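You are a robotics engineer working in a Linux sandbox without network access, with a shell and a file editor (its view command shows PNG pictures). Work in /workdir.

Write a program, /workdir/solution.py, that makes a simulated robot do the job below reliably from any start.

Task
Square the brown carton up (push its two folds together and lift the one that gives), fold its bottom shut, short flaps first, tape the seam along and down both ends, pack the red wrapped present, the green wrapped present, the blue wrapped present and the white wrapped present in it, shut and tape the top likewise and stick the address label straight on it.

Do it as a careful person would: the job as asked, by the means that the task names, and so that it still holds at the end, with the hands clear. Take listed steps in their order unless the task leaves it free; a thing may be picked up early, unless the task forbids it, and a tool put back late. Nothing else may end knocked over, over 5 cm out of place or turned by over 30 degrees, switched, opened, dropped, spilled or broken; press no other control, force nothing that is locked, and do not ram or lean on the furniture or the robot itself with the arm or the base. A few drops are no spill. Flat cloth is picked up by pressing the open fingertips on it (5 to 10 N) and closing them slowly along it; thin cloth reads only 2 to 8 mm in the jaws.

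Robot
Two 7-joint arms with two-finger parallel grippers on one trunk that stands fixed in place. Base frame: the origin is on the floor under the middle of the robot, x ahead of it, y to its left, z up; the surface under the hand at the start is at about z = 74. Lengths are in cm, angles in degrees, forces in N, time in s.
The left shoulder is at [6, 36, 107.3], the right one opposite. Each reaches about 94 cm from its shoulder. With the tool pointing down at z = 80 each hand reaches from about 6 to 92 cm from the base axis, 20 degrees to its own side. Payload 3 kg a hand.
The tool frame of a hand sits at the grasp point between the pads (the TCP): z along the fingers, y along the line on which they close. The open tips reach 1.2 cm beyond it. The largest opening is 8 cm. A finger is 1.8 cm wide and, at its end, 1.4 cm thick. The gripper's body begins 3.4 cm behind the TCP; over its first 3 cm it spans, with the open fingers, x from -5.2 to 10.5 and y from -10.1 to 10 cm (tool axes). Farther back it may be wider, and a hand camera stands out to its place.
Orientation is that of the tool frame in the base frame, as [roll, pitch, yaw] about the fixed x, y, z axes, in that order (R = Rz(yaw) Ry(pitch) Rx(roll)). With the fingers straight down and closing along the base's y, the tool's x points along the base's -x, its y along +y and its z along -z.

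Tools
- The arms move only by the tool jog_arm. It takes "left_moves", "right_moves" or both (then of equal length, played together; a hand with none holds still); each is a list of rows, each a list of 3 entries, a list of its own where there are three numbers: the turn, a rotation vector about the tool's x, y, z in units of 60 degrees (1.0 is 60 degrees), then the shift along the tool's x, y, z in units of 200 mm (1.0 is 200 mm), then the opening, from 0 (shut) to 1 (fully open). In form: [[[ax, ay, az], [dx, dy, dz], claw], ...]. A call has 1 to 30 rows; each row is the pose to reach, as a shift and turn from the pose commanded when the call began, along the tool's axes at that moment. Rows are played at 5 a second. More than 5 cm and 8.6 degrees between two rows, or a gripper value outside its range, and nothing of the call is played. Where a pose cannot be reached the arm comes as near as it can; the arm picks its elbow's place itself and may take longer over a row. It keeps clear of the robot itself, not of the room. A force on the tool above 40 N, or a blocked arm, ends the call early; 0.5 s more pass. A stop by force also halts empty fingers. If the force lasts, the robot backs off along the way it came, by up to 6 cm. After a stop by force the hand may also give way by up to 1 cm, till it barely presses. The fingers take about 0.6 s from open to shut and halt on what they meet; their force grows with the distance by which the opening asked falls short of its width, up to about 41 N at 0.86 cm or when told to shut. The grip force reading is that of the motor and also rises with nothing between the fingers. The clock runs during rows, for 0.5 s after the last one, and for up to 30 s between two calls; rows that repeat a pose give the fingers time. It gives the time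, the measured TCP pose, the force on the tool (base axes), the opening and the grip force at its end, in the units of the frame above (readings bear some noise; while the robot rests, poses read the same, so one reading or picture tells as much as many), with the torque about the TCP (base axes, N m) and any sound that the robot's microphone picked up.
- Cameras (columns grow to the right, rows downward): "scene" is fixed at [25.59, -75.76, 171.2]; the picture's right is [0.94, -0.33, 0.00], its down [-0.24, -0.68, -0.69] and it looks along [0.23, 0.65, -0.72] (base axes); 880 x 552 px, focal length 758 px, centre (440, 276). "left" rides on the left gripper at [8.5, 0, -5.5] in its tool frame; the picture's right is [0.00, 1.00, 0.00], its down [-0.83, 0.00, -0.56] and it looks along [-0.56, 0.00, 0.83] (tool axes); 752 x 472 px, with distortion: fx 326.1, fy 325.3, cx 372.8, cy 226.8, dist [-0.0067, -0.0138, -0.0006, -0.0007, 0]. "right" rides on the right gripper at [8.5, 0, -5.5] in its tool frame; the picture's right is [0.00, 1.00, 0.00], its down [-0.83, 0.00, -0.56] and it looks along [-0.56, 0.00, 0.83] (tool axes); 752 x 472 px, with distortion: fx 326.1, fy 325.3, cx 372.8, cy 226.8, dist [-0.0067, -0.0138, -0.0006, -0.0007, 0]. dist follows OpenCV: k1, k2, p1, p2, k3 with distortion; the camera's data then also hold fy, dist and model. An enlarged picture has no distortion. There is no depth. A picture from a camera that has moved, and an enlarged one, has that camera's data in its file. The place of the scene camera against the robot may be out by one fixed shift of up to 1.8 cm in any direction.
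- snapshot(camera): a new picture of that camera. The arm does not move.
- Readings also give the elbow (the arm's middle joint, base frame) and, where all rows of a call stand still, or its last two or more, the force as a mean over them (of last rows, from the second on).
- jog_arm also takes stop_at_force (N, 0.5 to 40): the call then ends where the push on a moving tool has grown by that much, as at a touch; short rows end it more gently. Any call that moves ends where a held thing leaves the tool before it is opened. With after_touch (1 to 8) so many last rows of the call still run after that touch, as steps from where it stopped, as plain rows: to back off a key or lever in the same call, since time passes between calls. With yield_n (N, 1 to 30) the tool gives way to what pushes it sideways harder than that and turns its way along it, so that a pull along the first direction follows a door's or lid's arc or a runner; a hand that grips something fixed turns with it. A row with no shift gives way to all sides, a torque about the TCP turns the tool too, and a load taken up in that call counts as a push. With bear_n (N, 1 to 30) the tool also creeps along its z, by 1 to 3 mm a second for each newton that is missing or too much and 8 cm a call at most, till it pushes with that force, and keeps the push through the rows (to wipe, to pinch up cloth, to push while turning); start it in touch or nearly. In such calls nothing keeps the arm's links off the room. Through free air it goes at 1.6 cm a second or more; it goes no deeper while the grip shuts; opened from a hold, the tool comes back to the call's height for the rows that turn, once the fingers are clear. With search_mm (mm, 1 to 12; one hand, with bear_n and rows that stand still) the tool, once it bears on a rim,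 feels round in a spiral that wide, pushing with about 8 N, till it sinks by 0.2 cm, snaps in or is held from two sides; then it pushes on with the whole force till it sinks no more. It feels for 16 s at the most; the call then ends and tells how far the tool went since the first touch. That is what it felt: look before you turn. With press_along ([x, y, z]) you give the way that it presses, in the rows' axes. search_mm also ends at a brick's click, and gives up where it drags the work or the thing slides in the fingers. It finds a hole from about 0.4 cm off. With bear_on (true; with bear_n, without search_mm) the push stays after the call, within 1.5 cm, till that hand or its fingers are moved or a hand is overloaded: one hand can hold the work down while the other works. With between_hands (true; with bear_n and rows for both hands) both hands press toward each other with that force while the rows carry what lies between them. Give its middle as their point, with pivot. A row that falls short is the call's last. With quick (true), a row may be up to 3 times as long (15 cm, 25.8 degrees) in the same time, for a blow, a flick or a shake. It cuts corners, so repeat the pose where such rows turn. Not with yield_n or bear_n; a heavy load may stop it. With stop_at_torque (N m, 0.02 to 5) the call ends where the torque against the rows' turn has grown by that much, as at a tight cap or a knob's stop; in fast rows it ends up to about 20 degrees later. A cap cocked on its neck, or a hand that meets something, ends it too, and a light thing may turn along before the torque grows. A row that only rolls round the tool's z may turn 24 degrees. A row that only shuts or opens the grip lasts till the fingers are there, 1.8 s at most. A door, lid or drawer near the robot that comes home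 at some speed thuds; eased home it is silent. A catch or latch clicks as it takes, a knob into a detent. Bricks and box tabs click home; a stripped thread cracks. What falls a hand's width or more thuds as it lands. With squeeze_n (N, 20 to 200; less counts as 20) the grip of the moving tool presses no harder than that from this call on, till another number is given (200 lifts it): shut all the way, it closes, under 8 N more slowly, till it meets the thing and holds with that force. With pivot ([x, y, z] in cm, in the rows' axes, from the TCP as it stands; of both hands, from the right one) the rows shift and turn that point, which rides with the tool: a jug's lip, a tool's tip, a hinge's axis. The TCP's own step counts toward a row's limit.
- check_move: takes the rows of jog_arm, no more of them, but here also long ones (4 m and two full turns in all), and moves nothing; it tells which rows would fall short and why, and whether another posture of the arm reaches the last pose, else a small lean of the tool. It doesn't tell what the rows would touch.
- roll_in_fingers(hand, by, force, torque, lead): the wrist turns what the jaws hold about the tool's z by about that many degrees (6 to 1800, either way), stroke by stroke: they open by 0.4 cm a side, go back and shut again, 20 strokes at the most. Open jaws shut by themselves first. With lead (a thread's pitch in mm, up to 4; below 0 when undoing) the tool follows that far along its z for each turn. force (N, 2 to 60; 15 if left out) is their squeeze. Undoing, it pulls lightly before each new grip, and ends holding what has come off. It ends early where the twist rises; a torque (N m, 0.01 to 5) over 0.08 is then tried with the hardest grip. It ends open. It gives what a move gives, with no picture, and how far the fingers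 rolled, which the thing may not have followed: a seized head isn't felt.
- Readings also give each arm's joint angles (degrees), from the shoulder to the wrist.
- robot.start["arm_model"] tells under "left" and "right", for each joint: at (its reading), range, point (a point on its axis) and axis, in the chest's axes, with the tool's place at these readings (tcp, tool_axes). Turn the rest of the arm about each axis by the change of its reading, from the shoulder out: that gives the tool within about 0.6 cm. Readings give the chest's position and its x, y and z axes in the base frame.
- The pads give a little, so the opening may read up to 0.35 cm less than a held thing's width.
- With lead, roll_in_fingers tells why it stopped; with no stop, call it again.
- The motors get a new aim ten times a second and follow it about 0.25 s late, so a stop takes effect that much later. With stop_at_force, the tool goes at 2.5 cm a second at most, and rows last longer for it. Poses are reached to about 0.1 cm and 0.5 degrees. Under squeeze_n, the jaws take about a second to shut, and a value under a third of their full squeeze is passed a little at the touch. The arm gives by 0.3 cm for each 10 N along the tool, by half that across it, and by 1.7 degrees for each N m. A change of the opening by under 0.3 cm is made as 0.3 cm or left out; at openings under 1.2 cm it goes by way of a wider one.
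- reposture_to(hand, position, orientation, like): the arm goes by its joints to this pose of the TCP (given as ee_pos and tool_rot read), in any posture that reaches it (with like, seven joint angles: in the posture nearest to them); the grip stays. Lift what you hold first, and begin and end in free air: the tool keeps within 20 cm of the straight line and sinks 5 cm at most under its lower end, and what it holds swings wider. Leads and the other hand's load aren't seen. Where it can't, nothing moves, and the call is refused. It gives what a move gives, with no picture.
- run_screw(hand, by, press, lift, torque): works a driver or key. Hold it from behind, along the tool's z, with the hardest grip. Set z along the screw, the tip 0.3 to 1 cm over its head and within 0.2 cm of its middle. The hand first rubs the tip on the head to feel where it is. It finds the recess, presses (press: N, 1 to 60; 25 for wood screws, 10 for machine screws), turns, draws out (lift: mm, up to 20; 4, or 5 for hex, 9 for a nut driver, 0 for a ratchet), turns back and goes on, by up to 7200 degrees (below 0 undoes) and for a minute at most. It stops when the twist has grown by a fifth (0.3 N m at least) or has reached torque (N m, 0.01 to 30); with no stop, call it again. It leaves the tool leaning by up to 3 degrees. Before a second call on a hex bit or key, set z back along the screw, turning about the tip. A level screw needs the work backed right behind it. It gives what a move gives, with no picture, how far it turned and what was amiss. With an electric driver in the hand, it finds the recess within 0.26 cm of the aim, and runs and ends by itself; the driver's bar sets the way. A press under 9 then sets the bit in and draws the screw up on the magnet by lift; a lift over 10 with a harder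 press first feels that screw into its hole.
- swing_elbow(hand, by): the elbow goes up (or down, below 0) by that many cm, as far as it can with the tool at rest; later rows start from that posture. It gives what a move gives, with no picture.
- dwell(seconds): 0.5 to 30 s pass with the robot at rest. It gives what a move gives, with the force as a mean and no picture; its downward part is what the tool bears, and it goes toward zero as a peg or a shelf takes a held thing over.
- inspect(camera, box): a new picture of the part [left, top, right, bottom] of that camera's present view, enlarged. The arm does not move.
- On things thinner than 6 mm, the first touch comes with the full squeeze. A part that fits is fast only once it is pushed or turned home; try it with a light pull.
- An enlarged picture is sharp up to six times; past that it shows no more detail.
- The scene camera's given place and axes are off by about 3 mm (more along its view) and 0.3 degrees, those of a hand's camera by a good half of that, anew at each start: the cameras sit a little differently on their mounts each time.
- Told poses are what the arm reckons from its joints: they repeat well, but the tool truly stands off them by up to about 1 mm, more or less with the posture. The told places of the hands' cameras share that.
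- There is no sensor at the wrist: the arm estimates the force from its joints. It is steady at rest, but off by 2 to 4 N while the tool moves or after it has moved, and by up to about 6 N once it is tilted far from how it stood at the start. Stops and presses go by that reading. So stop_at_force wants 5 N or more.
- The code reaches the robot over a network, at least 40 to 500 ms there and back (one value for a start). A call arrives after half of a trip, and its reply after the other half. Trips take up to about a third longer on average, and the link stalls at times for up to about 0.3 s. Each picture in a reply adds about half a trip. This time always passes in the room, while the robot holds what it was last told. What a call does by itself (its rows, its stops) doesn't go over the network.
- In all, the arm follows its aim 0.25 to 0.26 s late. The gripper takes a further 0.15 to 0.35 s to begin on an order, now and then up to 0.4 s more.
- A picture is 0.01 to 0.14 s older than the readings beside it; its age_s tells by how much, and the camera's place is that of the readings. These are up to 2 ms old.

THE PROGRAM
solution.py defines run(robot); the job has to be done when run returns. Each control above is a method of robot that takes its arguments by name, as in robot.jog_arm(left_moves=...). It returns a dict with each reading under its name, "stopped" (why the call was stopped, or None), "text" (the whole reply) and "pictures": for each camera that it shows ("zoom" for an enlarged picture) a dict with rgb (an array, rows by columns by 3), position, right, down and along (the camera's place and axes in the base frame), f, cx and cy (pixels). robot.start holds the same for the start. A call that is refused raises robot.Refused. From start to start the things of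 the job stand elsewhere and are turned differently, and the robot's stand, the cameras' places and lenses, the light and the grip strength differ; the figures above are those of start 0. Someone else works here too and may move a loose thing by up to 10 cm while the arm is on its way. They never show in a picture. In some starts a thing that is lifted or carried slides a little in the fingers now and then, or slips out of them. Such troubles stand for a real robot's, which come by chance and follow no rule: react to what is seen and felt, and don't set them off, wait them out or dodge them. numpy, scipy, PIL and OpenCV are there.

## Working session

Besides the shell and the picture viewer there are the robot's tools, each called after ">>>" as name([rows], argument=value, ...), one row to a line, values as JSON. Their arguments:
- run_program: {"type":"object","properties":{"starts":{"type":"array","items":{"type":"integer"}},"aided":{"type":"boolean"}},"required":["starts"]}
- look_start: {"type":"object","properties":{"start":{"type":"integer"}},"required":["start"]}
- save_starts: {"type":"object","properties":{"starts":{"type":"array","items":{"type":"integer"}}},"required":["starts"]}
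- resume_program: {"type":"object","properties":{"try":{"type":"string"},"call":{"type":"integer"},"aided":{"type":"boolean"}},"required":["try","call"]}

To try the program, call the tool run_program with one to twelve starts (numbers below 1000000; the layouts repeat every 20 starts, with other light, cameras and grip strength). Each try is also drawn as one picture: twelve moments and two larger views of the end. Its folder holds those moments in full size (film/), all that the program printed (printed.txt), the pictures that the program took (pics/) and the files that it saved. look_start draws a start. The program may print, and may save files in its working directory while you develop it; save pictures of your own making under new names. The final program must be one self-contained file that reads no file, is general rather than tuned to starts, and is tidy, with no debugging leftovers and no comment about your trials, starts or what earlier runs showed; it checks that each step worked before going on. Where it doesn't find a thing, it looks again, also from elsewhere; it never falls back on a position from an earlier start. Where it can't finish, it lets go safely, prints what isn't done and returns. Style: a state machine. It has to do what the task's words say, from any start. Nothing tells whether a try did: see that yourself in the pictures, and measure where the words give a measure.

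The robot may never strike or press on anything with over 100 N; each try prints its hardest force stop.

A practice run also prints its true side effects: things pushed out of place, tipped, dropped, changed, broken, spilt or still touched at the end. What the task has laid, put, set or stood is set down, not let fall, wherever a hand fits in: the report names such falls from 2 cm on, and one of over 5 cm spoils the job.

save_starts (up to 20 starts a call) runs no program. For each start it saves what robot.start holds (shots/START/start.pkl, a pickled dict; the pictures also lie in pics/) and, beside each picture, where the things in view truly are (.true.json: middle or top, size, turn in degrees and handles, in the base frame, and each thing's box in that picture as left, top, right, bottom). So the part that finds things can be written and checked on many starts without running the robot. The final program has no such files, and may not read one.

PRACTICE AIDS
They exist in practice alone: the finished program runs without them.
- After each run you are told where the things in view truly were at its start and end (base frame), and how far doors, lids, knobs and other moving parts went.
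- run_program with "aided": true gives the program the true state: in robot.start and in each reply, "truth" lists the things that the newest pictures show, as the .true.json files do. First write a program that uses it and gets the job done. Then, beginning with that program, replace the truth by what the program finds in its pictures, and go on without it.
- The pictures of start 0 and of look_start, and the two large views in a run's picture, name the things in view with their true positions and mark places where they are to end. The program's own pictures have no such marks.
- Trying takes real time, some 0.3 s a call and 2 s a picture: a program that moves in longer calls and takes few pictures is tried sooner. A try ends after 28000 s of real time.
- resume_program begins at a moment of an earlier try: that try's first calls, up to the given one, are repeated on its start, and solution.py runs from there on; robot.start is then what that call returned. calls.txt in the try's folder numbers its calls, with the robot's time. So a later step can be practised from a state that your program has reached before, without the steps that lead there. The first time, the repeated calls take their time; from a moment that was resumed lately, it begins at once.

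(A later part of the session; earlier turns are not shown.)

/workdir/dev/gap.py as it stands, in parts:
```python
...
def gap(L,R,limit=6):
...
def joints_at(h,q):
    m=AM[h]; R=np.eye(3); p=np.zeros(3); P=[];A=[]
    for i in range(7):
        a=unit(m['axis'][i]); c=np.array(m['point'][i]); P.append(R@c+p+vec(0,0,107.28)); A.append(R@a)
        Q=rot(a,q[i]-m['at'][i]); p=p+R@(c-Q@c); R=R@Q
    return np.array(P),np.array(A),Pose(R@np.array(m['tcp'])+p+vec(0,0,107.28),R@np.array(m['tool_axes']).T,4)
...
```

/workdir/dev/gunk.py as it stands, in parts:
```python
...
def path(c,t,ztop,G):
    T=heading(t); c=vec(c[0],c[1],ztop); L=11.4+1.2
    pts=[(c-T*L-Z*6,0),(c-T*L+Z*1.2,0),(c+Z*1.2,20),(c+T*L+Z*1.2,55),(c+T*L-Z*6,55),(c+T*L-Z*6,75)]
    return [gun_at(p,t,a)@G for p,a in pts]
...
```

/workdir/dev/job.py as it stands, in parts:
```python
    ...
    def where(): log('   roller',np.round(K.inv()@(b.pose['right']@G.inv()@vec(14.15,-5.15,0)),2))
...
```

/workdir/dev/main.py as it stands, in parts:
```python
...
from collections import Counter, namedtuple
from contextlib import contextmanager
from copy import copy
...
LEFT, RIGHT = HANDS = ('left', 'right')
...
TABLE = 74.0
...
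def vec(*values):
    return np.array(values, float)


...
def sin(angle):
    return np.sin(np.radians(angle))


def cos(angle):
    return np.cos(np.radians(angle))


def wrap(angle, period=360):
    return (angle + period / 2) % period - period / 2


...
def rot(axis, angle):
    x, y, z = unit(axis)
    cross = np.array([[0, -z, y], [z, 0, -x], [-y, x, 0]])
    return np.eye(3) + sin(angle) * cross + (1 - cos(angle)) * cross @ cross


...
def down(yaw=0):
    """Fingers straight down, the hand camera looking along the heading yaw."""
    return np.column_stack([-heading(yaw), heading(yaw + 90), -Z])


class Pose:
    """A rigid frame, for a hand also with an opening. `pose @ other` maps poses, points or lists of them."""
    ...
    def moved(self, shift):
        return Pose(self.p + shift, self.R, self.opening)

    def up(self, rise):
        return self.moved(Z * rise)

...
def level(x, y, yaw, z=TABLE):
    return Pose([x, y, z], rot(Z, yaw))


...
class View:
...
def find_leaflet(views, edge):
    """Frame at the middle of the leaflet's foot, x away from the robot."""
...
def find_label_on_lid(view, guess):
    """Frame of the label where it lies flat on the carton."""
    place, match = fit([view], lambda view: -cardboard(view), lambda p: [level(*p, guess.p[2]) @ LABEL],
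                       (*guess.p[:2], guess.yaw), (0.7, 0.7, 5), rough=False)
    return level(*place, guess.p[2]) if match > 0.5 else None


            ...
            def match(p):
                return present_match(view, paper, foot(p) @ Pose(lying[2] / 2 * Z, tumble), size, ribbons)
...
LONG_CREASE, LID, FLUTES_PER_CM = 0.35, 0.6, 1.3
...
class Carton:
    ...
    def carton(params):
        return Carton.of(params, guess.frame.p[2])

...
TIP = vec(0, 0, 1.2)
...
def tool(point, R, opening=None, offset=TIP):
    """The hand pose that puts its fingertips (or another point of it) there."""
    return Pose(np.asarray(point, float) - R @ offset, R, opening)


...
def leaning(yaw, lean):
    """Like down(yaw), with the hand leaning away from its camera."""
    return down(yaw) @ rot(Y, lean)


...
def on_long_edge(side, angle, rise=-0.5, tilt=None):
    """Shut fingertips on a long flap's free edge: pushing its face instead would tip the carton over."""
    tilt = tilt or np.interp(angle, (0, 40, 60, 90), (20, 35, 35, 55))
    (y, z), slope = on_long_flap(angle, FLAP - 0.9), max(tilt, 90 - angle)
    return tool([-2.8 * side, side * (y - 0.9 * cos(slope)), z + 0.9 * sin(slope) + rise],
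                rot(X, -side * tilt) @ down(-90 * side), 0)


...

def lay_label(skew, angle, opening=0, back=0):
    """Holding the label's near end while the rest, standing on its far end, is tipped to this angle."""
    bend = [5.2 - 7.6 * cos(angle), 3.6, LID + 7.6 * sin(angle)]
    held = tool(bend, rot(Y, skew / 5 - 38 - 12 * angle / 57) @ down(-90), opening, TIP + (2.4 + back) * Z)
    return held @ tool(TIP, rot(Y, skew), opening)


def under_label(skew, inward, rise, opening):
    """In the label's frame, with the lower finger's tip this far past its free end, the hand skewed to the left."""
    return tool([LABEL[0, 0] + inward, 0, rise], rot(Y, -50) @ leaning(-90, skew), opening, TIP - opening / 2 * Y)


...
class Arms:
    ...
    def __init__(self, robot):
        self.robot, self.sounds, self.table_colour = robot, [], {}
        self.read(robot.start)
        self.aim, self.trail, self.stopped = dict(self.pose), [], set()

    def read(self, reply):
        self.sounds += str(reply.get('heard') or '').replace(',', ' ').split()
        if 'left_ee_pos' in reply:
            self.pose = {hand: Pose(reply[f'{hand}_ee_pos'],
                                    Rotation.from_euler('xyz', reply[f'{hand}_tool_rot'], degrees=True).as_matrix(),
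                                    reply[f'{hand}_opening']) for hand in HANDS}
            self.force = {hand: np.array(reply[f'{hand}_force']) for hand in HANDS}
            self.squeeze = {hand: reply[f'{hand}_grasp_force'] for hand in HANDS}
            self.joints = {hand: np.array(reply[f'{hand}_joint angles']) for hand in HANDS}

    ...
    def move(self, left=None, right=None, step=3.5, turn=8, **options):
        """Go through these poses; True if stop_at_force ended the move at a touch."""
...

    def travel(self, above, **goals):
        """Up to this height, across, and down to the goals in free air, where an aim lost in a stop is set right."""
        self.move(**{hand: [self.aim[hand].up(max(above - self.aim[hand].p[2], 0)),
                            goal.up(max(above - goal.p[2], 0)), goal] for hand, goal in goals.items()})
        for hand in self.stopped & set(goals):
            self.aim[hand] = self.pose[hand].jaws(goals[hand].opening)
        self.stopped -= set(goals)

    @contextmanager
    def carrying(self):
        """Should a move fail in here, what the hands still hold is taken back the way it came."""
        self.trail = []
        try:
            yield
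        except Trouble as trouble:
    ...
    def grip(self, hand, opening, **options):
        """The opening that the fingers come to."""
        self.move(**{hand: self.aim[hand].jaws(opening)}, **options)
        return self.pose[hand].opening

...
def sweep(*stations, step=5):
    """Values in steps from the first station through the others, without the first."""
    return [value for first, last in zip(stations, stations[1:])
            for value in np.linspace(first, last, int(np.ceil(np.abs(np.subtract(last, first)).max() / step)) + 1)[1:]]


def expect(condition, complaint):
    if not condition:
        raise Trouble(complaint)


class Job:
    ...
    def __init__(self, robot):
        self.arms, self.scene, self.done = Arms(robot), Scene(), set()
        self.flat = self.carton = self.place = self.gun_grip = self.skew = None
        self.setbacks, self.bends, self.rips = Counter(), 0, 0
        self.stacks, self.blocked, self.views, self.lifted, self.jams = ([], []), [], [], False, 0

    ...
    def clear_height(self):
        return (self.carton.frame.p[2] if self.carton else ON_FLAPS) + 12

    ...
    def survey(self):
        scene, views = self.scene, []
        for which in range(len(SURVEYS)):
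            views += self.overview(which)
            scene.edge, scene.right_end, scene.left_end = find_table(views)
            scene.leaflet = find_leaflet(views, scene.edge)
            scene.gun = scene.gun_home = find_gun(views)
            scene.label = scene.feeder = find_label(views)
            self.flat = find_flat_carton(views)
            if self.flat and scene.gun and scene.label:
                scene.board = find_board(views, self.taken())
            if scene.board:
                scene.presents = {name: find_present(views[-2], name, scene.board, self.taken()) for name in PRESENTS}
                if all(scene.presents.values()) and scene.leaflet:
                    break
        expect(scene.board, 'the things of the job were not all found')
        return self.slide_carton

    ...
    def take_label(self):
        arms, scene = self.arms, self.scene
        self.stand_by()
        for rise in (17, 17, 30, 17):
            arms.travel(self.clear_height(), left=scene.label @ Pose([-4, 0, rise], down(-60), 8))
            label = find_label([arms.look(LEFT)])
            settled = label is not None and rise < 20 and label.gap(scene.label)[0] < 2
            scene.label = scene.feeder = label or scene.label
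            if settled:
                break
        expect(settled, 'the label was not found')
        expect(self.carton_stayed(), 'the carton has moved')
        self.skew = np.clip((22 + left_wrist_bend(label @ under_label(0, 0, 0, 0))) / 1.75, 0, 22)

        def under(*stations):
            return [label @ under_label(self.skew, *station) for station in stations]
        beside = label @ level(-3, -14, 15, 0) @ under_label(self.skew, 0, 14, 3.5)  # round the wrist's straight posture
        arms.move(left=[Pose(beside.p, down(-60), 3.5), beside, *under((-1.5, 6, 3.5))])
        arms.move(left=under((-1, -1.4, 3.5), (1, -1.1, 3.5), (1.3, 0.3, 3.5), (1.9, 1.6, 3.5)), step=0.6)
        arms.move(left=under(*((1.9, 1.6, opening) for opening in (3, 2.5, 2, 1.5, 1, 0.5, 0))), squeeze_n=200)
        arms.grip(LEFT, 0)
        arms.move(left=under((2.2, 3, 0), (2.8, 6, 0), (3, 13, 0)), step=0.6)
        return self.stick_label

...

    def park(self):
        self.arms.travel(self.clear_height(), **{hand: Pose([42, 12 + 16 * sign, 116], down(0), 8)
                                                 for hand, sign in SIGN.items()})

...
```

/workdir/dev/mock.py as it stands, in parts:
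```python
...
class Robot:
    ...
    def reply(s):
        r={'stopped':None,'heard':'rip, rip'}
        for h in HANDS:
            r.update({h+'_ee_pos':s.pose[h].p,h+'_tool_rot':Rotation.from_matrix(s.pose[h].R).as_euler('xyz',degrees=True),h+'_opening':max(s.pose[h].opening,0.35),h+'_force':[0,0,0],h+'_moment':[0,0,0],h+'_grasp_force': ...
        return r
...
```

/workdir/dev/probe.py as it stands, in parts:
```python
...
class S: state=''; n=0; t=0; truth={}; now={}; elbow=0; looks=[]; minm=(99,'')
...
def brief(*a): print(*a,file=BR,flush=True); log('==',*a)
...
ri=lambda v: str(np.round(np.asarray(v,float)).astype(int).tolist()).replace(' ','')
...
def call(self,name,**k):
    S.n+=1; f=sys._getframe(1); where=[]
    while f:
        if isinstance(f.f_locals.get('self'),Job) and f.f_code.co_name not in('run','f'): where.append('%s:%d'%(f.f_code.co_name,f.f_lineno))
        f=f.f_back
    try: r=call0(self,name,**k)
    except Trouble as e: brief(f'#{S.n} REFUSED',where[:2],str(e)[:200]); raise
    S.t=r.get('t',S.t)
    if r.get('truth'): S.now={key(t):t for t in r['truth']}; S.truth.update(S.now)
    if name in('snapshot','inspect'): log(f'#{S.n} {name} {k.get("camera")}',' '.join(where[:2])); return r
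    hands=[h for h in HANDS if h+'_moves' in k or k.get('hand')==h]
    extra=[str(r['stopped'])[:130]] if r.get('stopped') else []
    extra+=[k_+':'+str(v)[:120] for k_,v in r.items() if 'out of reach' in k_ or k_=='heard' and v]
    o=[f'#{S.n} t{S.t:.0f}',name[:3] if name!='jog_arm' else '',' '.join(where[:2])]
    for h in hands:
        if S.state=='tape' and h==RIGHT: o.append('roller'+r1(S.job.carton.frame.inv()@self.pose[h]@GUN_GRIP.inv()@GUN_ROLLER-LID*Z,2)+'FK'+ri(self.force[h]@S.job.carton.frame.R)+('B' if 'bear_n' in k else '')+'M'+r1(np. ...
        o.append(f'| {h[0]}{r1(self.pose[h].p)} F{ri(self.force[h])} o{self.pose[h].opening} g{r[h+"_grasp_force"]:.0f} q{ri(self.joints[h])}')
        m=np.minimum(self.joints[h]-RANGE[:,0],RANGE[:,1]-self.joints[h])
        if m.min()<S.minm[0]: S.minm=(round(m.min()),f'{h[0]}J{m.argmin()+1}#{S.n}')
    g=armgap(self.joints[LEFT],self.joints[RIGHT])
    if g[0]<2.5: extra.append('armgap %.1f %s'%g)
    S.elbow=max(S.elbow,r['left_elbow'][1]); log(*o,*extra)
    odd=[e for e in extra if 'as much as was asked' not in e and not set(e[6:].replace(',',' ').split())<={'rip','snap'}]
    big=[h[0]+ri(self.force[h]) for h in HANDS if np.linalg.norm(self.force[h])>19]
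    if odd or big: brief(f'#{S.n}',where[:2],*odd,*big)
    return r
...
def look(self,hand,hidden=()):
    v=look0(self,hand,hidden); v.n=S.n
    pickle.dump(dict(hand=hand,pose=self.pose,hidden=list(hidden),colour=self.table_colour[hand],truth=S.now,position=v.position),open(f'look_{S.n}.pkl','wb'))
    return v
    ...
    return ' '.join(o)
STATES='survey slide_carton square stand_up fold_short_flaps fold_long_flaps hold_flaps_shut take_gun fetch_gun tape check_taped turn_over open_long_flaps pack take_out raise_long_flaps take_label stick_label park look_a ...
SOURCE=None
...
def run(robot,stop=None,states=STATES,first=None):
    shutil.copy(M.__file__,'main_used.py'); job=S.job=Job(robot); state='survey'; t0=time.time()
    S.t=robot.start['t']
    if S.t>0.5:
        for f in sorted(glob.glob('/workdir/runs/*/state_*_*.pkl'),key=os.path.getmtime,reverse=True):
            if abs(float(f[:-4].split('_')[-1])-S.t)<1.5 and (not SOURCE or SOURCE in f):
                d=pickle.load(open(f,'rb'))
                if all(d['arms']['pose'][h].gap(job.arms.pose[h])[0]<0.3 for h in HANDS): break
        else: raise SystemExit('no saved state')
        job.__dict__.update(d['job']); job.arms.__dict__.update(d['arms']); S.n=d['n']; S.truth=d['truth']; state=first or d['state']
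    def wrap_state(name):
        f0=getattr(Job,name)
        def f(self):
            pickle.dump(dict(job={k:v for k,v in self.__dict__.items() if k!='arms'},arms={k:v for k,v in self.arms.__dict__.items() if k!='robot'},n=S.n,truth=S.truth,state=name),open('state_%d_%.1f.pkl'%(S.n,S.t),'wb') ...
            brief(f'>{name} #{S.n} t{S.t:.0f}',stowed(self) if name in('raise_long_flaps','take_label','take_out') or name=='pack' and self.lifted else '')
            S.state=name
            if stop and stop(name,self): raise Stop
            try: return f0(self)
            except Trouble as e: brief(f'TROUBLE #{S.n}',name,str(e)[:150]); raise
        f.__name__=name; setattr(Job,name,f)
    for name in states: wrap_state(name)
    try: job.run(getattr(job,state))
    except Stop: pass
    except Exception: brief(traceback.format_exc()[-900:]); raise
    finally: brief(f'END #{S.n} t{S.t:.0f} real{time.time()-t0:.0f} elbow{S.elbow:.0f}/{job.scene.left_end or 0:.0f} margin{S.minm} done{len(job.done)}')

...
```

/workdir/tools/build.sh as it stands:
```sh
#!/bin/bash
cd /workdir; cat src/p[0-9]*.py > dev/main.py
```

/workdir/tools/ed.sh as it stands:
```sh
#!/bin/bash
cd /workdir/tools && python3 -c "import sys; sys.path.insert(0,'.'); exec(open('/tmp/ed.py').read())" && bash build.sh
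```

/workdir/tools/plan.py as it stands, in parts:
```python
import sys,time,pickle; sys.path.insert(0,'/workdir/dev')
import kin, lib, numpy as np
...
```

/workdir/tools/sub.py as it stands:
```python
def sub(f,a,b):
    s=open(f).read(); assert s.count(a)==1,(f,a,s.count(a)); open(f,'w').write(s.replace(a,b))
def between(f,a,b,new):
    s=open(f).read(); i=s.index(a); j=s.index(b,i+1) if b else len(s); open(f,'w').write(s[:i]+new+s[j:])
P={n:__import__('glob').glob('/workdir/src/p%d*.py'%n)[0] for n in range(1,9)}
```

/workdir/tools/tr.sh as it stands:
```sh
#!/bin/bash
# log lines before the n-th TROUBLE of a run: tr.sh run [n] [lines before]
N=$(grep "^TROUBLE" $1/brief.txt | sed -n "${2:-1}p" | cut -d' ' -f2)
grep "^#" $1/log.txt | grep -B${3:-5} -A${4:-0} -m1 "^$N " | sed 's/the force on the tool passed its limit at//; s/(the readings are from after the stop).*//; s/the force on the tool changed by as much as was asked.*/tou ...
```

```bash
cd /workdir; tools/tr.sh runs/067_start196 1 22 3; echo; tools/tr.sh runs/067_start201 2 10 6; grep -h "^END" runs/066*/brief.txt runs/067*/brief.txt
```

```text
#197 snapshot right views_across:1285 measure:1291
#198 t473  stand_by:1300 pack:1865 | r[47.7,-40.2,112.0] F[0,2,-2] o8.0 g0 q[35,-30,-35,136,-18,71,-55]
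#199 t477  reach_for:1801 pack:1869 | l[47.3,34.2,90.1] F[2,0,0] o8.0 g0 q[16,-5,-14,154,-3,31,-133]
#200 t478  reach_for:1802 pack:1869 | l[47.2,34.2,90.1] F[2,0,0] o8.0 g0 q[16,-5,-14,154,-3,31,-133]
#201 snapshot left reach_for:1803 pack:1869
#202 t481  reach_for:1801 pack:1869 | l[47.5,34.2,90.1] F[1,1,0] o8.0 g0 q[16,-4,-14,153,-2,31,-133]
#203 t482  reach_for:1802 pack:1869 | l[47.5,34.3,81.1] F[0,1,1] o8.0 g0 q[15,12,-11,153,8,16,-140]
#204 snapshot left reach_for:1803 pack:1869
#205 t486  pack:1877 | l[46.0,34.0,80.1] F[2,0,1] o8.0 g0 q[34,14,-25,154,24,14,-62]
#206 t489  pack:1878 | l[46.0,34.0,77.1] F[0,0,1] o8.0 g0 q[27,20,-17,152,32,10,-69]
#207 t490  pack:1881 | l[46.0,34.0,77.1] F[0,0,1] o6.55 g20 q[27,20,-17,152,32,10,-69]
#208 t492  pack:1884 | l[46.0,34.0,80.1] F[0,0,-2] o6.55 g19 q[33,14,-25,154,24,14,-62]
#209 t497  pack:1885 | l[54.2,-14.1,98.8] F[0,1,0] o6.55 g20 q[58,31,-15,88,8,62,-23]
#210 snapshot right carton_stayed:1304 pack:1886
#211 t499  pack:1887 | l[54.2,-14.1,89.9] F[1,2,1] o6.55 g20 q[58,38,-15,91,11,52,-24]
#212 t504  pack:1888 | l[54.2,-14.1,80.4] F[2,1,2] o6.55 g20 q[56,47,-12,91,13,44,-25]
#213 t505  pack:1893 | l[54.2,-14.1,80.4] F[2,1,2] o7.75 g0 q[56,47,-12,91,13,44,-25]
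#214 t509  views_across:1283 measure:1291 | l[47.8,-0.6,111.9] F[2,-1,0] o7.75 g0 q[59,0,-17,112,0,69,-24] | r[47.8,-24.1,112.0] F[0,1,-1] o8.0 g0 q[43,-24,-24,134,-10,68,-40]
#215 t511 rep views_across:1284 measure:1291 | l[47.8,-0.7,111.9] F[2,-1,0] o7.75 g0 q[59,0,-17,112,0,69,-24]
#216 snapshot left views_across:1285 measure:1291
#217 snapshot right views_across:1285 measure:1291
#218 t515  stand_by:1300 pack:1865 | r[47.7,-40.2,112.0] F[0,1,-1] o8.0 g0 q[34,-30,-35,136,-18,71,-56]
#219 t519  reach_for:1801 pack:1869 | l[40.2,21.0,101.0] F[2,0,2] o7.75 g0 q[49,-29,-22,155,-24,53,-76] stopped in row 10 (left hand): the arm was blocked (forearm on something outside); the commanded pose is now the measured one
#220 t522  views_across:1283 measure:1291 | l[47.8,-0.7,111.9] F[1,0,1] o7.75 g0 q[52,0,-11,112,0,69,-24] | r[47.8,-24.2,112.0] F[0,1,-1] o8.0 g0 q[41,-24,-23,134,-10,68,-41]
#221 t524 rep views_across:1284 measure:1291 | l[47.8,-0.6,111.9] F[1,1,1] o7.75 g0 q[52,0,-11,112,0,69,-24]
#222 snapshot left views_across:1285 measure:1291

#285 t671  fold_long_flaps:1474 | l[42.4,-6.4,84.4] F[0,2,3] o8.0 g0 q[29,23,19,130,-15,21,-2]
#286 t672  fold_long_flaps:1475 | r[49.1,-12.6,92.2] F[1,-2,-1] o0.0 g35 q[65,11,-46,133,50,58,-134]
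#287 t674  fold_long_flaps:1476 | r[49.1,-12.6,91.2] F[1,-2,-2] o0.0 g35 q[64,13,-45,133,52,58,-136]
#288 t675  fold_long_flaps:1478 | r[48.8,-12.1,90.6] F[2,-2,0] o0.0 g35 q[63,14,-44,132,54,59,-138]
#289 t678  fold_long_flaps:1479 | l[41.6,-4.9,96.1] F[0,0,-1] o8.0 g0 q[22,5,26,133,-1,35,-12]
#290 t683  fold_long_flaps:1480 | l[41.6,-4.9,96.1] F[0,1,0] o0.0 g0 q[22,5,26,133,0,35,-13]
#291 t685  fold_long_flaps:1482 | l[39.1,-6.0,93.3] F[1,2,-1] o0.0 g0 q[24,6,29,146,17,3,-26]
#292 t686  fold_long_flaps:1483 | l[39.1,-6.0,92.1] F[1,2,-1] o0.0 g0 q[25,8,28,146,16,1,-25]
#293 t689  fold_long_flaps:1484 | r[47.9,-10.4,88.3] F[-2,-1,2] o0.0 g35 q[60,18,-41,132,61,62,-142]
#294 t692  fold_long_flaps:1485 | l[41.3,-10.0,88.2] F[-1,4,-2] o0.0 g0 q[20,26,34,141,13,-22,-28]
#295 t694  fold_long_flaps:1486 | l[41.5,-10.2,87.7] F[2,3,12] o0.0 g0 q[22,29,31,142,6,-31,-25] | r[47.8,-10.1,87.0] F[-1,-1,4] o0.0 g35 q[55,23,-38,130,67,69,-149] left hand :row 3 (row 3: joint 6 at its end (1 is at the shoulder); short 
#296 t697  let_go:2006 | l[39.3,-6.5,91.4] F[1,4,-4] o0.0 g0 q[12,20,38,151,-2,-31,-17]
#297 t699  let_go:2006 | l[39.4,-6.3,95.2] F[1,4,-3] o0.0 g0 q[3,12,44,152,-9,-25,-8]
#298 t702  let_go:2006 | r[49.8,-14.0,90.9] F[-1,0,-2] o0.0 g34 q[54,19,-43,128,61,74,-146]
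#299 t704  let_go:2006 | r[49.9,-14.0,95.8] F[0,-2,-2] o0.0 g35 q[55,12,-44,128,55,74,-140]
#300 t707  views_across:1283 measure:1291 | l[39.2,-0.9,105.4] F[-1,3,-1] o7.1 g0 q[-63,38,113,140,-44,46,14] | r[43.0,-19.1,106.2] F[0,0,-3] o7.1 g0 q[46,-28,-26,148,6,54,-64] stopped in row 9 (left hand): the arm was blocked (forearm on s
#301 t710  views_across:1283 measure:1291 | l[39.2,1.6,111.9] F[0,1,-1] o8.0 g0 q[-60,36,118,125,-32,76,7] | r[39.2,-22.0,111.9] F[0,-2,-2] o8.0 g0 q[35,-36,-11,145,-6,71,-36]
END #365 t846 real1971 elbow40/59 margin(8, 'rJ4#132') done10
END #363 t781 real1886 elbow41/55 margin(5, 'lJ6#75') done10
END #353 t792 real1858 elbow46/59 margin(4, 'lJ5#331') done10
END #347 t739 real1742 elbow46/59 margin(14, 'rJ4#111') done10
END #364 t790 real1867 elbow41/54 margin(7, 'lJ7#295') done10
END #350 t743 real1767 elbow39/54 margin(1, 'lJ6#76') done10
END #373 t907 real2105 elbow41/54 margin(6, 'rJ4#111') done10
END #368 t831 real1978 elbow44/54 margin(11, 'rJ4#111') done10
END #326 t784 real1722 elbow38/54 margin(8, 'rJ4#121') done8
END #348 t752 real1809 elbow37/54 margin(13, 'rJ4#112') done10
END #346 t778 real1854 elbow41/54 margin(11, 'rJ4#111') done10
END #350 t778 real1865 elbow39/54 margin(3, 'lJ6#75') done10
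END #405 t825 real2149 elbow40/54 margin(8, 'rJ4#130') done9
END #356 t727 real1844 elbow39/59 margin(5, 'lJ4#189') done10
END #465 t935 real2319 elbow42/59 margin(13, 'rJ4#121') done9
END #666 t1456 real4274 elbow42/59 margin(0, 'lJ6#270') done8
END #375 t900 real2195 elbow45/54 margin(1, 'lJ6#299') done10
END #452 t960 real2491 elbow45/59 margin(-1, 'lJ3#310') done9
END #338 t833 real2088 elbow43/59 margin(4, 'lJ6#67') done10
END #351 t798 real2029 elbow41/54 margin(3, 'lJ6#76') done10
END #324 t766 real1776 elbow48/54 margin(0, 'lJ6#274') done7
END #347 t812 real2001 elbow41/54 margin(4, 'lJ6#75') done10
END #366 t787 real1977 elbow37/54 margin(8, 'lJ4#210') done10
END #350 t814 real2040 elbow36/54 margin(14, 'rJ4#310') done10
```

```bash
cd /workdir; for r in runs/067_start196 runs/066_start182 runs/066_start183 runs/067_start198; do echo $r; grep -B1 " rep " $r/log.txt | grep -o "^#[0-9]* t[0-9]* r\?e\?p\?\|l\[[^ ]*\] F[^ ]* o[^ ]* g[^ ]* q[^ ]*" | sed 's/ F[^ ]* o[^ ]* g[^ ]*//' | tr '\n' ' ' | sed 's/\(#[0-9]* t[0-9]*  \)/\n\1/g' | head -14; echo; done; echo; grep "pack:1885\|pack:188[0-9] .*98\.\|reach_for:1801" runs/067_start196/log.txt | cut -c1-120 | head -20
```

```text
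runs/067_start196

#33 t82  l[46.8,5.4,114.0] q[-5,-11,39,118,7,71,-34] #34 t85 rep 
#44 t111  l[43.5,1.4,119.2] q[-14,-16,50,111,12,79,-32] #45 t113 rep l[43.6,1.4,119.2] q[21,-10,20,112,3,78,-25] 
#88 t214  l[46.7,-1.5,119.3] q[-40,-10,77,102,10,80,-30] #89 t216 rep l[46.6,-1.5,119.3] q[16,-2,26,102,1,79,-23] 
#214 t509  l[47.8,-0.6,111.9] q[59,0,-17,112,0,69,-24] #215 t511 rep l[47.8,-0.7,111.9] q[59,0,-17,112,0,69,-24] 
#220 t522  l[47.8,-0.7,111.9] q[52,0,-11,112,0,69,-24] #221 t524 rep l[47.8,-0.6,111.9] q[52,0,-11,112,0,69,-24] 
#226 t535  l[47.9,-0.6,112.0] q[47,0,-6,112,0,69,-24] #227 t537 rep l[47.9,-0.6,111.9] q[47,0,-6,112,0,69,-24] 
#251 t584  l[47.8,-0.6,111.9] q[46,0,-5,112,0,69,-24] #252 t586 rep l[47.8,-0.6,111.9] q[46,0,-5,112,0,69,-24] 
runs/066_start182

#10 t24  l[54.5,16.0,116.9] q[8,14,12,84,8,111,21] #11 t25 rep 
#25 t62  l[43.6,2.9,114.0] q[-4,-14,42,120,10,71,-31] #26 t64 rep 
#36 t88  l[51.8,11.4,119.2] q[-30,-14,53,109,11,79,-45] #37 t91 rep l[51.8,11.4,119.1] q[18,-8,10,110,1,78,-38] 
#279 t613  l[47.5,8.8,111.9] q[-104,14,140,123,-10,68,-24] #280 t618 rep l[47.5,8.8,112.0] q[21,-11,11,124,2,67,-34] 
runs/066_start183

#34 t78  l[53.2,13.4,119.2] q[-42,-16,60,109,14,80,-51] #35 t81 rep l[53.2,13.4,119.2] q[21,-7,5,109,1,78,-40] #36 t82 rep 
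#237 t488  l[53.9,12.6,111.8] q[13,-5,13,117,1,68,-40] #238 t489 rep 
#314 t671  l[53.0,12.5,112.0] q[-47,-17,68,118,17,70,-52] #315 t673 rep l[53.0,12.5,111.9] q[12,-6,14,118,2,67,-40] #316 t674 rep 
runs/067_start198

#24 t65  l[43.0,6.9,114.0] q[-2,-20,36,125,12,72,-37] #25 t67 rep 
#70 t179  l[47.7,4.9,119.3] q[-98,11,139,110,-7,78,-23] #71 t183 rep l[47.6,4.9,119.3] q[21,-8,15,109,2,79,-30] 

#159 t393  reach_for:1801 pack:1869 | l[51.4,27.9,90.7] F[1,0,0] o8.0 g0 q[13,7,0,135,-10,52,-23]
#162 t397  reach_for:1801 pack:1869 | l[51.4,28.0,90.7] F[1,1,0] o8.0 g0 q[13,7,0,135,-10,52,-23]
#169 t411  pack:1885 | l[53.2,-12.1,98.9] F[3,2,0] o7.0 g20 q[37,37,14,75,-12,84,-12]
#180 t438  reach_for:1801 pack:1869 | l[45.6,19.5,91.1] F[1,0,1] o7.97 g0 q[18,4,8,137,-11,57,-18]
#183 t442  reach_for:1801 pack:1869 | l[45.8,19.6,91.0] F[1,0,0] o7.97 g0 q[18,5,7,137,-10,58,-17]
#190 t456  pack:1885 | l[52.1,-9.9,98.8] F[1,1,0] o5.0 g20 q[36,36,15,77,-14,88,-11]
#199 t477  reach_for:1801 pack:1869 | l[47.3,34.2,90.1] F[2,0,0] o8.0 g0 q[16,-5,-14,154,-3,31,-133]
#202 t481  reach_for:1801 pack:1869 | l[47.5,34.2,90.1] F[1,1,0] o8.0 g0 q[16,-4,-14,153,-2,31,-133]
#209 t497  pack:1885 | l[54.2,-14.1,98.8] F[0,1,0] o6.55 g20 q[58,31,-15,88,8,62,-23]
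#219 t519  reach_for:1801 pack:1869 | l[40.2,21.0,101.0] F[2,0,2] o7.75 g0 q[49,-29,-22,155,-24,53,-76] stopped in row 1
== #219 ['reach_for:1801', 'pack:1869'] stopped in row 10 (left hand): the arm was blocked (forearm on something outside
#225 t532  reach_for:1801 pack:1869 | l[39.4,23.2,100.0] F[1,1,0] o7.75 g0 q[43,-31,-20,159,-24,51,-84] stopped in row 1
== #225 ['reach_for:1801', 'pack:1869'] stopped in row 11 (left hand): the arm was blocked (forearm on something outside
#231 t544  reach_for:1801 pack:1869 | l[38.8,25.0,99.0] F[1,1,2] o7.75 g0 q[40,-33,-20,162,-26,49,-89] stopped in row 12
== #231 ['reach_for:1801', 'pack:1869'] stopped in row 12 (left hand): the arm was blocked (forearm on something outside
#236 t555  reach_for:1801 pack:1869 | l[38.7,25.5,90.4] F[0,1,3] o7.75 g0 q[37,-18,-21,167,-32,30,-86]
#239 t558  reach_for:1801 pack:1869 | l[38.5,25.4,90.4] F[2,0,2] o7.75 g0 q[37,-18,-20,167,-32,31,-86]
#246 t572  pack:1885 | l[52.1,-9.9,99.0] F[2,0,1] o4.6 g19 q[50,28,-5,90,-1,72,-18]
```

```bash
cd /workdir/dev; cat > /tmp/e.py <<'E'
import sys,re,glob; sys.path.insert(0,'/workdir/dev')
from gap import *
for r in sorted(glob.glob('/workdir/runs/06[467]_*')):
    end=re.search(r'elbow(\d+)/(\d+)',open(r+'/brief.txt').read())
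    if not end: continue
    W=int(end[2]); o=[]
    for l in open(r+'/log.txt'):
        m=re.match(r'#(\d+) t\d+ +(?:rep )?(\S+).*?\| l(\[[^ ]*\]) .*?q(\[[^ ]*\])',l)
        if m:
            q=eval(m[4]); y=joints_at(LEFT,q)[0][3][1]
            if y>W-14: o.append((round(y-W),'#'+m[1],m[2].split(':')[0],q[:3],q[5]))
    if o: print(r[-12:],W,len(o),*[' '.join(map(str,x)).replace(', ',',') for x in sorted(o,reverse=True)[:3]],sep=' | ')
E
python3 /tmp/e.py
```

```text
064_start140 | 59 | 1 | -13 #364 park [38,-37,-20] 77
064_start142 | 59 | 10 | -9 #358 let_go [-55,34,57] 6 | -9 #357 let_go [-55,34,57] 6 | -9 #346 let_go [-54,35,57] 4
064_start144 | 54 | 4 | -12 #180 let_go [-79,21,120] 41 | -12 #174 let_go [-32,42,70] 48 | -13 #179 let_go [-53,24,90] 50
064_start147 | 55 | 1 | -12 #278 fold_long_flaps [-28,58,65] 4
064_start150 | 53 | 3 | -8 #271 let_go [-37,47,72] 16 | -9 #270 let_go [-32,54,66] 11 | -12 #269 fold_long_flaps [-23,60,62] 7
066_start182 | 59 | 1 | -13 #276 fold_long_flaps [-34,70,74] -23
066_start183 | 59 | 1 | -13 #298 run_tape [-44,37,66] 40
066_start184 | 54 | 1 | -14 #245 raise_long_flaps [-31,30,55] 26
066_start186 | 54 | 1 | -13 #34 views_across [-63,24,118] 82
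066_start187 | 54 | 3 | -10 #277 let_go [-41,36,71] 20 | -10 #276 let_go [-37,41,66] 16 | -13 #275 fold_long_flaps [-25,47,59] 11
066_start190 | 54 | 1 | -13 #298 run_tape [-29,41,60] 40
067_start192 | 54 | 1 | -14 #61 views_across [-96,17,133] 79
067_start196 | 54 | 3 | -9 #231 reach_for [40,-33,-20] 49 | -9 #225 reach_for [43,-31,-20] 51 | -9 #219 reach_for [49,-29,-22] 53
067_start199 | 54 | 1 | -13 #35 views_across [-62,25,117] 82
067_start201 | 54 | 7 | -6 #324 views_across [-65,37,114] 42 | -6 #322 views_across [-62,38,108] 34 | -6 #300 views_across [-63,38,113] 46
067_start206 | 54 | 1 | -13 #34 views_across [-64,24,119] 81
```

```bash
cd /workdir; cat tools/sub.py; cat > /tmp/ed.py <<'E'
from sub import *
sub(P[1],'from contextlib import contextmanager','from contextlib import contextmanager, suppress')
sub(P[5],'''    tilt = tilt or np.interp(angle, (0, 40, 60, 90), (20, 35, 35, 55))
''','''    tilt = tilt or np.interp(angle, (0, 40, 66, 90), (20, 35, 45, 55))
    tilt = min(tilt, 38) if side > 0 else tilt  # more would bend the left wrist to its stop
''')
sub(P[5],'tool([-2.8 * side, side * (y','tool([-3.3 * side, side * (y')
between(P[5],'def lay_label(','def under_label(','''def tip_label(skew, angle):
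    """Holding the label's near end while the rest, standing on its far end, is tipped to this angle."""
    bend = [5.2 - 7.6 * cos(angle), 3.6, LID + max(7.6 * sin(angle), 0.4)]
    held = tool(bend, rot(Y, skew / 5 - 38 - 12 * angle / 57) @ down(-90), 0, TIP + 2.4 * Z)
    return held @ tool(TIP, rot(Y, skew), 0)


''')
sub(P[7],'''        self.robot, self.sounds, self.table_colour = robot, [], {}
''','''        self.robot, self.sounds, self.table_colour, self.wall = robot, [], {}, np.inf
''')
sub(P[7],'''for hand in HANDS}

    def call(''','''for hand in HANDS}
            self.elbow = np.array(reply['left_elbow'])

    def call(''')
between(P[7],'    def travel(','        for hand in self.stopped & set(goals):','''    def travel(self, above, **goals):
        """Up to this height, across, and down to the goals in free air, where an aim lost in a stop is set right.

        The nearer the left elbow is to the wall, the shorter the stretches after which it may be lifted off it."""
        rows = self.rows({hand: [self.aim[hand].up(max(above - self.aim[hand].p[2], 0)),
                                 goal.up(max(above - goal.p[2], 0)), goal] for hand, goal in goals.items()}, 3.5, 8)
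        while rows:
            room = self.wall - self.elbow[1] if LEFT in goals else np.inf
            if room < 15:
                self.call('swing_elbow', hand=LEFT, by=8)
            count = int(np.clip((room - 12) / 1.6, 2, 30))
            self.move(**{hand: [row[hand] for row in rows[:count]] for hand in goals})
            del rows[:count]
''')
sub(P[8],'''            scene.leaflet = find_leaflet(''','''            self.arms.wall = scene.left_end
            scene.leaflet = find_leaflet(''')
sub(P[8],'self.setbacks, self.bends, self.rips = Counter(), 0, 0','self.setbacks, self.bends, self.rips, self.regrips = Counter(), 0, 0, 0')
sub(P[8],'''        expect(settled, 'the label was not found')
''','''        if not settled and self.skew is not None:
            return self.press_label
        expect(settled, 'the label was not found')
''')
between(P[8],'        arms.move(left=under(*((1.9, 1.6, opening)','    def park(self):','''        with suppress(Trouble):  # the label jolts the fingers as they close on it
            arms.move(left=under(*((1.9, 1.6, opening) for opening in sweep(3.5, 0, step=0.5))), squeeze_n=200)
        arms.grip(LEFT, 0)
        arms.move(left=under((2.2, 3, 0), (2.8, 6, 0), (3, 13, 0)), step=0.6)
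        return self.lay_label

    def lay_label(self):
        """Stand the hanging label on its far end on the left flap, tip it down flat and draw the finger off its glue."""
        arms, frame, skew = self.arms, self.carton.frame, self.skew
        arms.travel(TABLE, left=frame @ tip_label(skew, 57).up(8))
        arms.move(left=frame @ tip_label(skew, 57).up(1), step=1.5)
        arms.move(left=[frame @ tip_label(skew, angle) for angle in (57, *sweep(57, 0))], step=0.6)
        arms.grip(LEFT, 1.2)
        arms.move(left=arms.aim[LEFT].moved(frame.R @ vec(-4, 0, 0)), step=0.3)
        arms.move(left=arms.aim[LEFT].moved(frame.R @ vec(-3, 0, 5)), step=1)
        return self.press_label

    def see_label(self, guess):
        self.arms.travel(self.clear_height(), left=self.carton.frame @ Pose([-0.5, 0.6, LID + 14], down(-90), 8))
        return find_label_on_lid(self.arms.look(LEFT), guess)

    def press_label(self):
        arms, frame = self.arms, self.carton.frame
        label = self.see_label(frame @ level(-0.5, 3.6, 0, LID))
        if not label:
            return self.regrip_label
        for x in (4, 0, -4):
            press = label @ tool([x, 0, 0], down(0), 3)
            arms.move(left=press.up(2), step=2.5)
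            arms.move(left=press.up(-0.8), step=0.3, stop_at_force=10)
            arms.move(left=press.up(2), step=1)
        label = self.see_label(label)
        expect(label and abs(wrap(label.yaw - frame.yaw, 180)) < 8, 'the label does not lie straight on the carton')
        self.done.add('stick the label on')
        return self.park

    def regrip_label(self):
        """A label that is not on the carton may cling to a finger: let it hang straight and shut the jaws on it."""
        self.regrips += 1
        expect(self.regrips % 3, 'the label is not on the carton')
        above = self.carton.frame @ tool([0, 3.6, LID + 18], leaning(-90, self.skew), 1.2)
        self.arms.travel(self.clear_height(), left=above)
        self.arms.call('dwell', seconds=3)
        self.arms.grip(LEFT, 0)
        return self.lay_label

''')
E
tools/ed.sh; sed -i 's/take_label stick_label park/take_label lay_label press_label regrip_label park/' dev/probe.py; grep -n "lay_label\|stick_label" dev/*.py tools/*.py | grep -v "^dev/main"; cat > /tmp/g.py <<'E'
import sys; sys.path.insert(0,'/workdir/dev')
from gap import *
for name,seq in dict(left=[(a,-.5,None,66,-.5,None) for a in range(0,67,11)],both=[(a,-.5,None)*2 for a in range(66,91,4)],back=[(a,.3,55)*2 for a in (80,70,60,50,40)]+[(35,3,45)*2]).items():
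    print(name,[gap(on_long_edge(1,*s[:3]),on_long_edge(-1,*s[3:])) for s in seq])
E
python3 /tmp/g.py; sed -n '/^def find_label_on_lid/,/^def /p' src/p3*.py; grep -n "def find_table" -A32 src/p3*.py
```

```text
def sub(f,a,b):
    s=open(f).read(); assert s.count(a)==1,(f,a,s.count(a)); open(f,'w').write(s.replace(a,b))
def between(f,a,b,new):
    s=open(f).read(); i=s.index(a); j=s.index(b,i+1) if b else len(s); open(f,'w').write(s[:i]+new+s[j:])
P={n:__import__('glob').glob('/workdir/src/p%d*.py'%n)[0] for n in range(1,9)}
dev/lab.py:32:    arms.move(left=frame@lay_label(job.skew,57).up(14),step=2.5)
dev/lab.py:33:    arms.move(left=frame@lay_label(job.skew,57).up(1),step=1.5)
dev/lab2.py:9:    def stick_label(self):
dev/lab2.py:11:        arms.move(left=frame @ lay_label(skew, 57).up(8), step=2.5)
dev/lab2.py:12:        arms.move(left=frame @ lay_label(skew, 57).up(1), step=1.5)
dev/lab2.py:15:    Job.stick_label=stick_label
dev/probe.py:112:STATES='survey slide_carton square stand_up fold_short_flaps fold_long_flaps hold_flaps_shut take_gun fetch_gun tape check_taped turn_over open_long_flaps pack take_out raise_long_flaps take_label lay_label press_label regrip_label park look_again'.split()
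left [(6, ''), (6, ''), (np.float64(5.3), 'box-box'), (np.float64(4.4), 'box-box'), (np.float64(3.4), 'box-box'), (np.float64(2.3), 'box-box'), (np.float64(1.5), 'box-box')]
both [(np.float64(1.5), 'box-box'), (np.float64(1.4), 'box-box'), (np.float64(1.3), 'box-box'), (np.float64(1.3), 'box-box'), (np.float64(1.4), 'box-box'), (np.float64(1.5), 'box-box'), (np.float64(1.6), 'box-box')]
back [(np.float64(1.9), 'box-box'), (np.float64(2.5), 'box-box'), (np.float64(3.5), 'box-box'), (np.float64(4.9), 'f1-f1'), (6, ''), (6, '')]
def find_label_on_lid(view, guess):
    """Frame of the label where it lies flat on the carton."""
    place, match = fit([view], lambda view: -cardboard(view), lambda p: [level(*p, guess.p[2]) @ LABEL],
                       (*guess.p[:2], guess.yaw), (0.7, 0.7, 5), rough=False)
    return level(*place, guess.p[2]) if match > 0.5 else None


def find_board(views, taken):
69:def find_table(views):
70-    """x of the table's near edge and y of its right and left ends."""
71-    plan = cv2.blur(plan_view(views, off_table, TABLE), (9, 3))
72-    step = np.roll(plan, 2, 0) - np.roll(plan, -2, 0)
73-    edge = MAP_X[np.argmax(step[:, abs(MAP_Y) < 45].mean(1) * (MAP_X < 55))]
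74-    band = plan[(MAP_X > edge + 3) & (MAP_X < edge + 35)].mean(0)
75-    ends = MAP_Y[band < -0.6]
76-    return edge, ends.min(), ends.max()
77-
78-
79-def find_leaflet(views, edge):
80-    """Frame at the middle of the leaflet's foot, x away from the robot."""
81-    plan = plan_view(views, lambda view: off_table(view) * (view.warm < 0.55) * (shade(view) > -1.2), TABLE)
82-    plan[(MAP_X < edge + 22) | (MAP_X > edge + 65)] = 0
83-    pattern = [(-1, rectangle(-3, 3, -25, 25)), (1, rectangle(0, 4, -21, 21))]
84-    place, score = spot(plan, pattern, range(-40, 41, 2))
85-    return level(*place) if score > 0.35 else None
86-
87-
88-def follow_flat_carton(views, flat):
89-    place, match = fit(views, cardboard, lambda p: [level(*p) @ FLAT], (*flat.p[:2], flat.yaw), (3, 3, 8))
90-    return level(*place) if match > 0.42 else None
91-
92-
93-def find_flat_carton(views):
94-    """Frame at the flat carton's middle, x from the fold beside the short panel to the other fold."""
95-    pattern = [(-1, rectangle(-21, 21, -15, 15)), (1, FLAT)]
96-    place, score = spot(plan_view(views, cardboard, TABLE + 1), pattern, range(0, 180, 5))
97-    flat = follow_flat_carton(views, level(*place))
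98-    if score < 0.6 or flat is None:
99-        return None
100-
101-    def slots(frame):
```

```bash
cd /workdir; python3 - <<'E'
s=open('dev/probe.py').read()
s=s.replace("state=first or d['state']","state=first or d['state']; job.arms.wall=job.scene.left_end or np.inf")
s=s.replace("    S.elbow=max(S.elbow,r['left_elbow'][1]);","    if name=='swing_elbow': brief(f'#{S.n} swing',where[:1],'y%.0f'%r['left_elbow'][1],ri(self.joints[LEFT]),str(r.get('stopped'))[:60])\n    S.elbow=max(S.elbow,r['left_elbow'][1]);")
open('dev/probe.py','w').write(s)
E
cat > solution.py <<'E'
import sys; sys.path.insert(0,'/workdir/dev')
import probe
def run(robot):
    probe.run(robot,stop=lambda name,job: name=='look_again' and sum(job.setbacks.values())>16)
E
cp solution.py dev/stub.py; cat dev/mock.py | head -50; cd dev; grep -q left_elbow mock.py || echo NOELBOW
```

```text
"""Dry run of the job with a robot that does what it is told and finders that tell what is expected."""
import sys, pickle, glob, numpy as np, main as M
from main import *
class Robot:
    class Refused(Exception): pass
    def __init__(s):
        s.pose={LEFT:Pose([46.7,27.7,108],down(0),8),RIGHT:Pose([40.9,-3.8,107],down(0),8)}; s.n=0; s.t=0; s.start=s.reply(); s.log=[]
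    def reply(s):
        r={'stopped':None,'heard':'rip, rip'}
        for h in HANDS:
            r.update({h+'_ee_pos':s.pose[h].p,h+'_tool_rot':Rotation.from_matrix(s.pose[h].R).as_euler('xyz',degrees=True),h+'_opening':max(s.pose[h].opening,0.35),h+'_force':[0,0,0],h+'_moment':[0,0,0],h+'_grasp_force':30,h+'_joint angles':[0,0,10,0,0,0,0]})
        return r
    def jog_arm(s,**k):
        s.n+=1; p0=dict(s.pose)
        for h in HANDS:
            for row in k.get(h+'_moves',[]):
                T=p0[h]@Pose(np.array(row[1])*20,Rotation.from_rotvec(np.radians(np.array(row[0])*60)).as_matrix(),row[2]*8)
                g=s.pose[h].gap(T); assert g[0]<=5 and g[1]<=8.6,g
                s.pose[h]=T; s.log.append((h,T,s.state))
        s.t+=0.7+0.2*max(len(k.get(h+'_moves',[])) for h in HANDS)
        return s.reply()
    def dwell(s,seconds): s.t+=seconds; return s.reply()
    def reposture_to(s,**k): return s.reply()
def setup(path):
    d=pickle.load(open(path,'rb')); r=Robot(); job=Job(r); job.__dict__.update(d['job'])
    sc=job.scene; sc.presents={n:p if isinstance(p,Present) or p is None else Present(p,vec(*PRESENTS[n])) for n,p in sc.presents.items()}
    sc.gun_home=sc.gun; true=dict(sc.presents); gun=sc.gun; label=sc.label
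    Arms.look=lambda self,hand,hidden=(): None
    M.expect=lambda c,m: c or print('   (expect)',m)
    M.best_carton=lambda v,g: g[0]
    M.taped_share=lambda *a: 1
    M.find_gun=lambda v: gun; M.find_label=lambda v: label; M.find_label_on_lid=lambda v,g: g
    M.find_present=lambda v,n,*a: true[n]
    M.follow_flat_carton=lambda v,f: f; M.find_flat_carton=lambda v: job.scene.place_for_squaring(job.flat)
    M.find_lying_carton=lambda v,f: (*(f@vec(-7.5,0,0))[:2],f.yaw,70)
    return r,job
if __name__=='__main__':
    r,job=setup(sorted(glob.glob('/workdir/runs/059_start101/state_*.pkl'),key=lambda f:int(f.split('_')[-2]))[1])
    state=job.slide_carton
    for _ in range(40):
        r.state=state.__name__; print(r.state,r.n,round(r.t)); state=state()
        if not state: break
    print(job.done,r.n,r.t)
NOELBOW
```

```bash
cd /workdir/dev; sed -i "s/r={'stopped':None,'heard':'rip, rip'}/r={'stopped':None,'heard':'rip, rip','left_elbow':[0,33,130]}/; s/    def reposture_to(s,\*\*k): return s.reply()/&\n    def swing_elbow(s,**k): return s.reply()/; s/sc.gun_home=sc.gun; true/job.arms.wall=sc.left_end; sc.gun_home=sc.gun; true/" mock.py; python3 mock.py 2>&1 | tail -32
```

```text
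   (expect) the tape gun was missed
tape 91 190
   (expect) the roller missed the lid
check_taped 125 269
turn_over 129 275
open_long_flaps 145 311
pack 152 326
   (expect) the red present was missed
   (expect) the red present slipped out
pack 171 363
   (expect) the green present was missed
   (expect) the green present slipped out
pack 189 395
   (expect) the blue present was missed
   (expect) the blue present slipped out
pack 207 426
   (expect) the white present was missed
   (expect) the white present slipped out
raise_long_flaps 225 457
fold_short_flaps 233 472
fold_long_flaps 252 510
hold_flaps_shut 277 570
take_gun 282 579
   (expect) the tape gun was missed
tape 288 591
   (expect) the roller missed the lid
check_taped 322 669
take_label 325 674
lay_label 334 699
press_label 343 716
park 358 742
{'tape the top', 'pack the white present', 'tape the bottom', 'pack the green present', 'pack the red present', 'stick the label on', 'fold the top', 'square the carton', 'fold the bottom', 'pack the blue present'} 362 748.6000000000004
```

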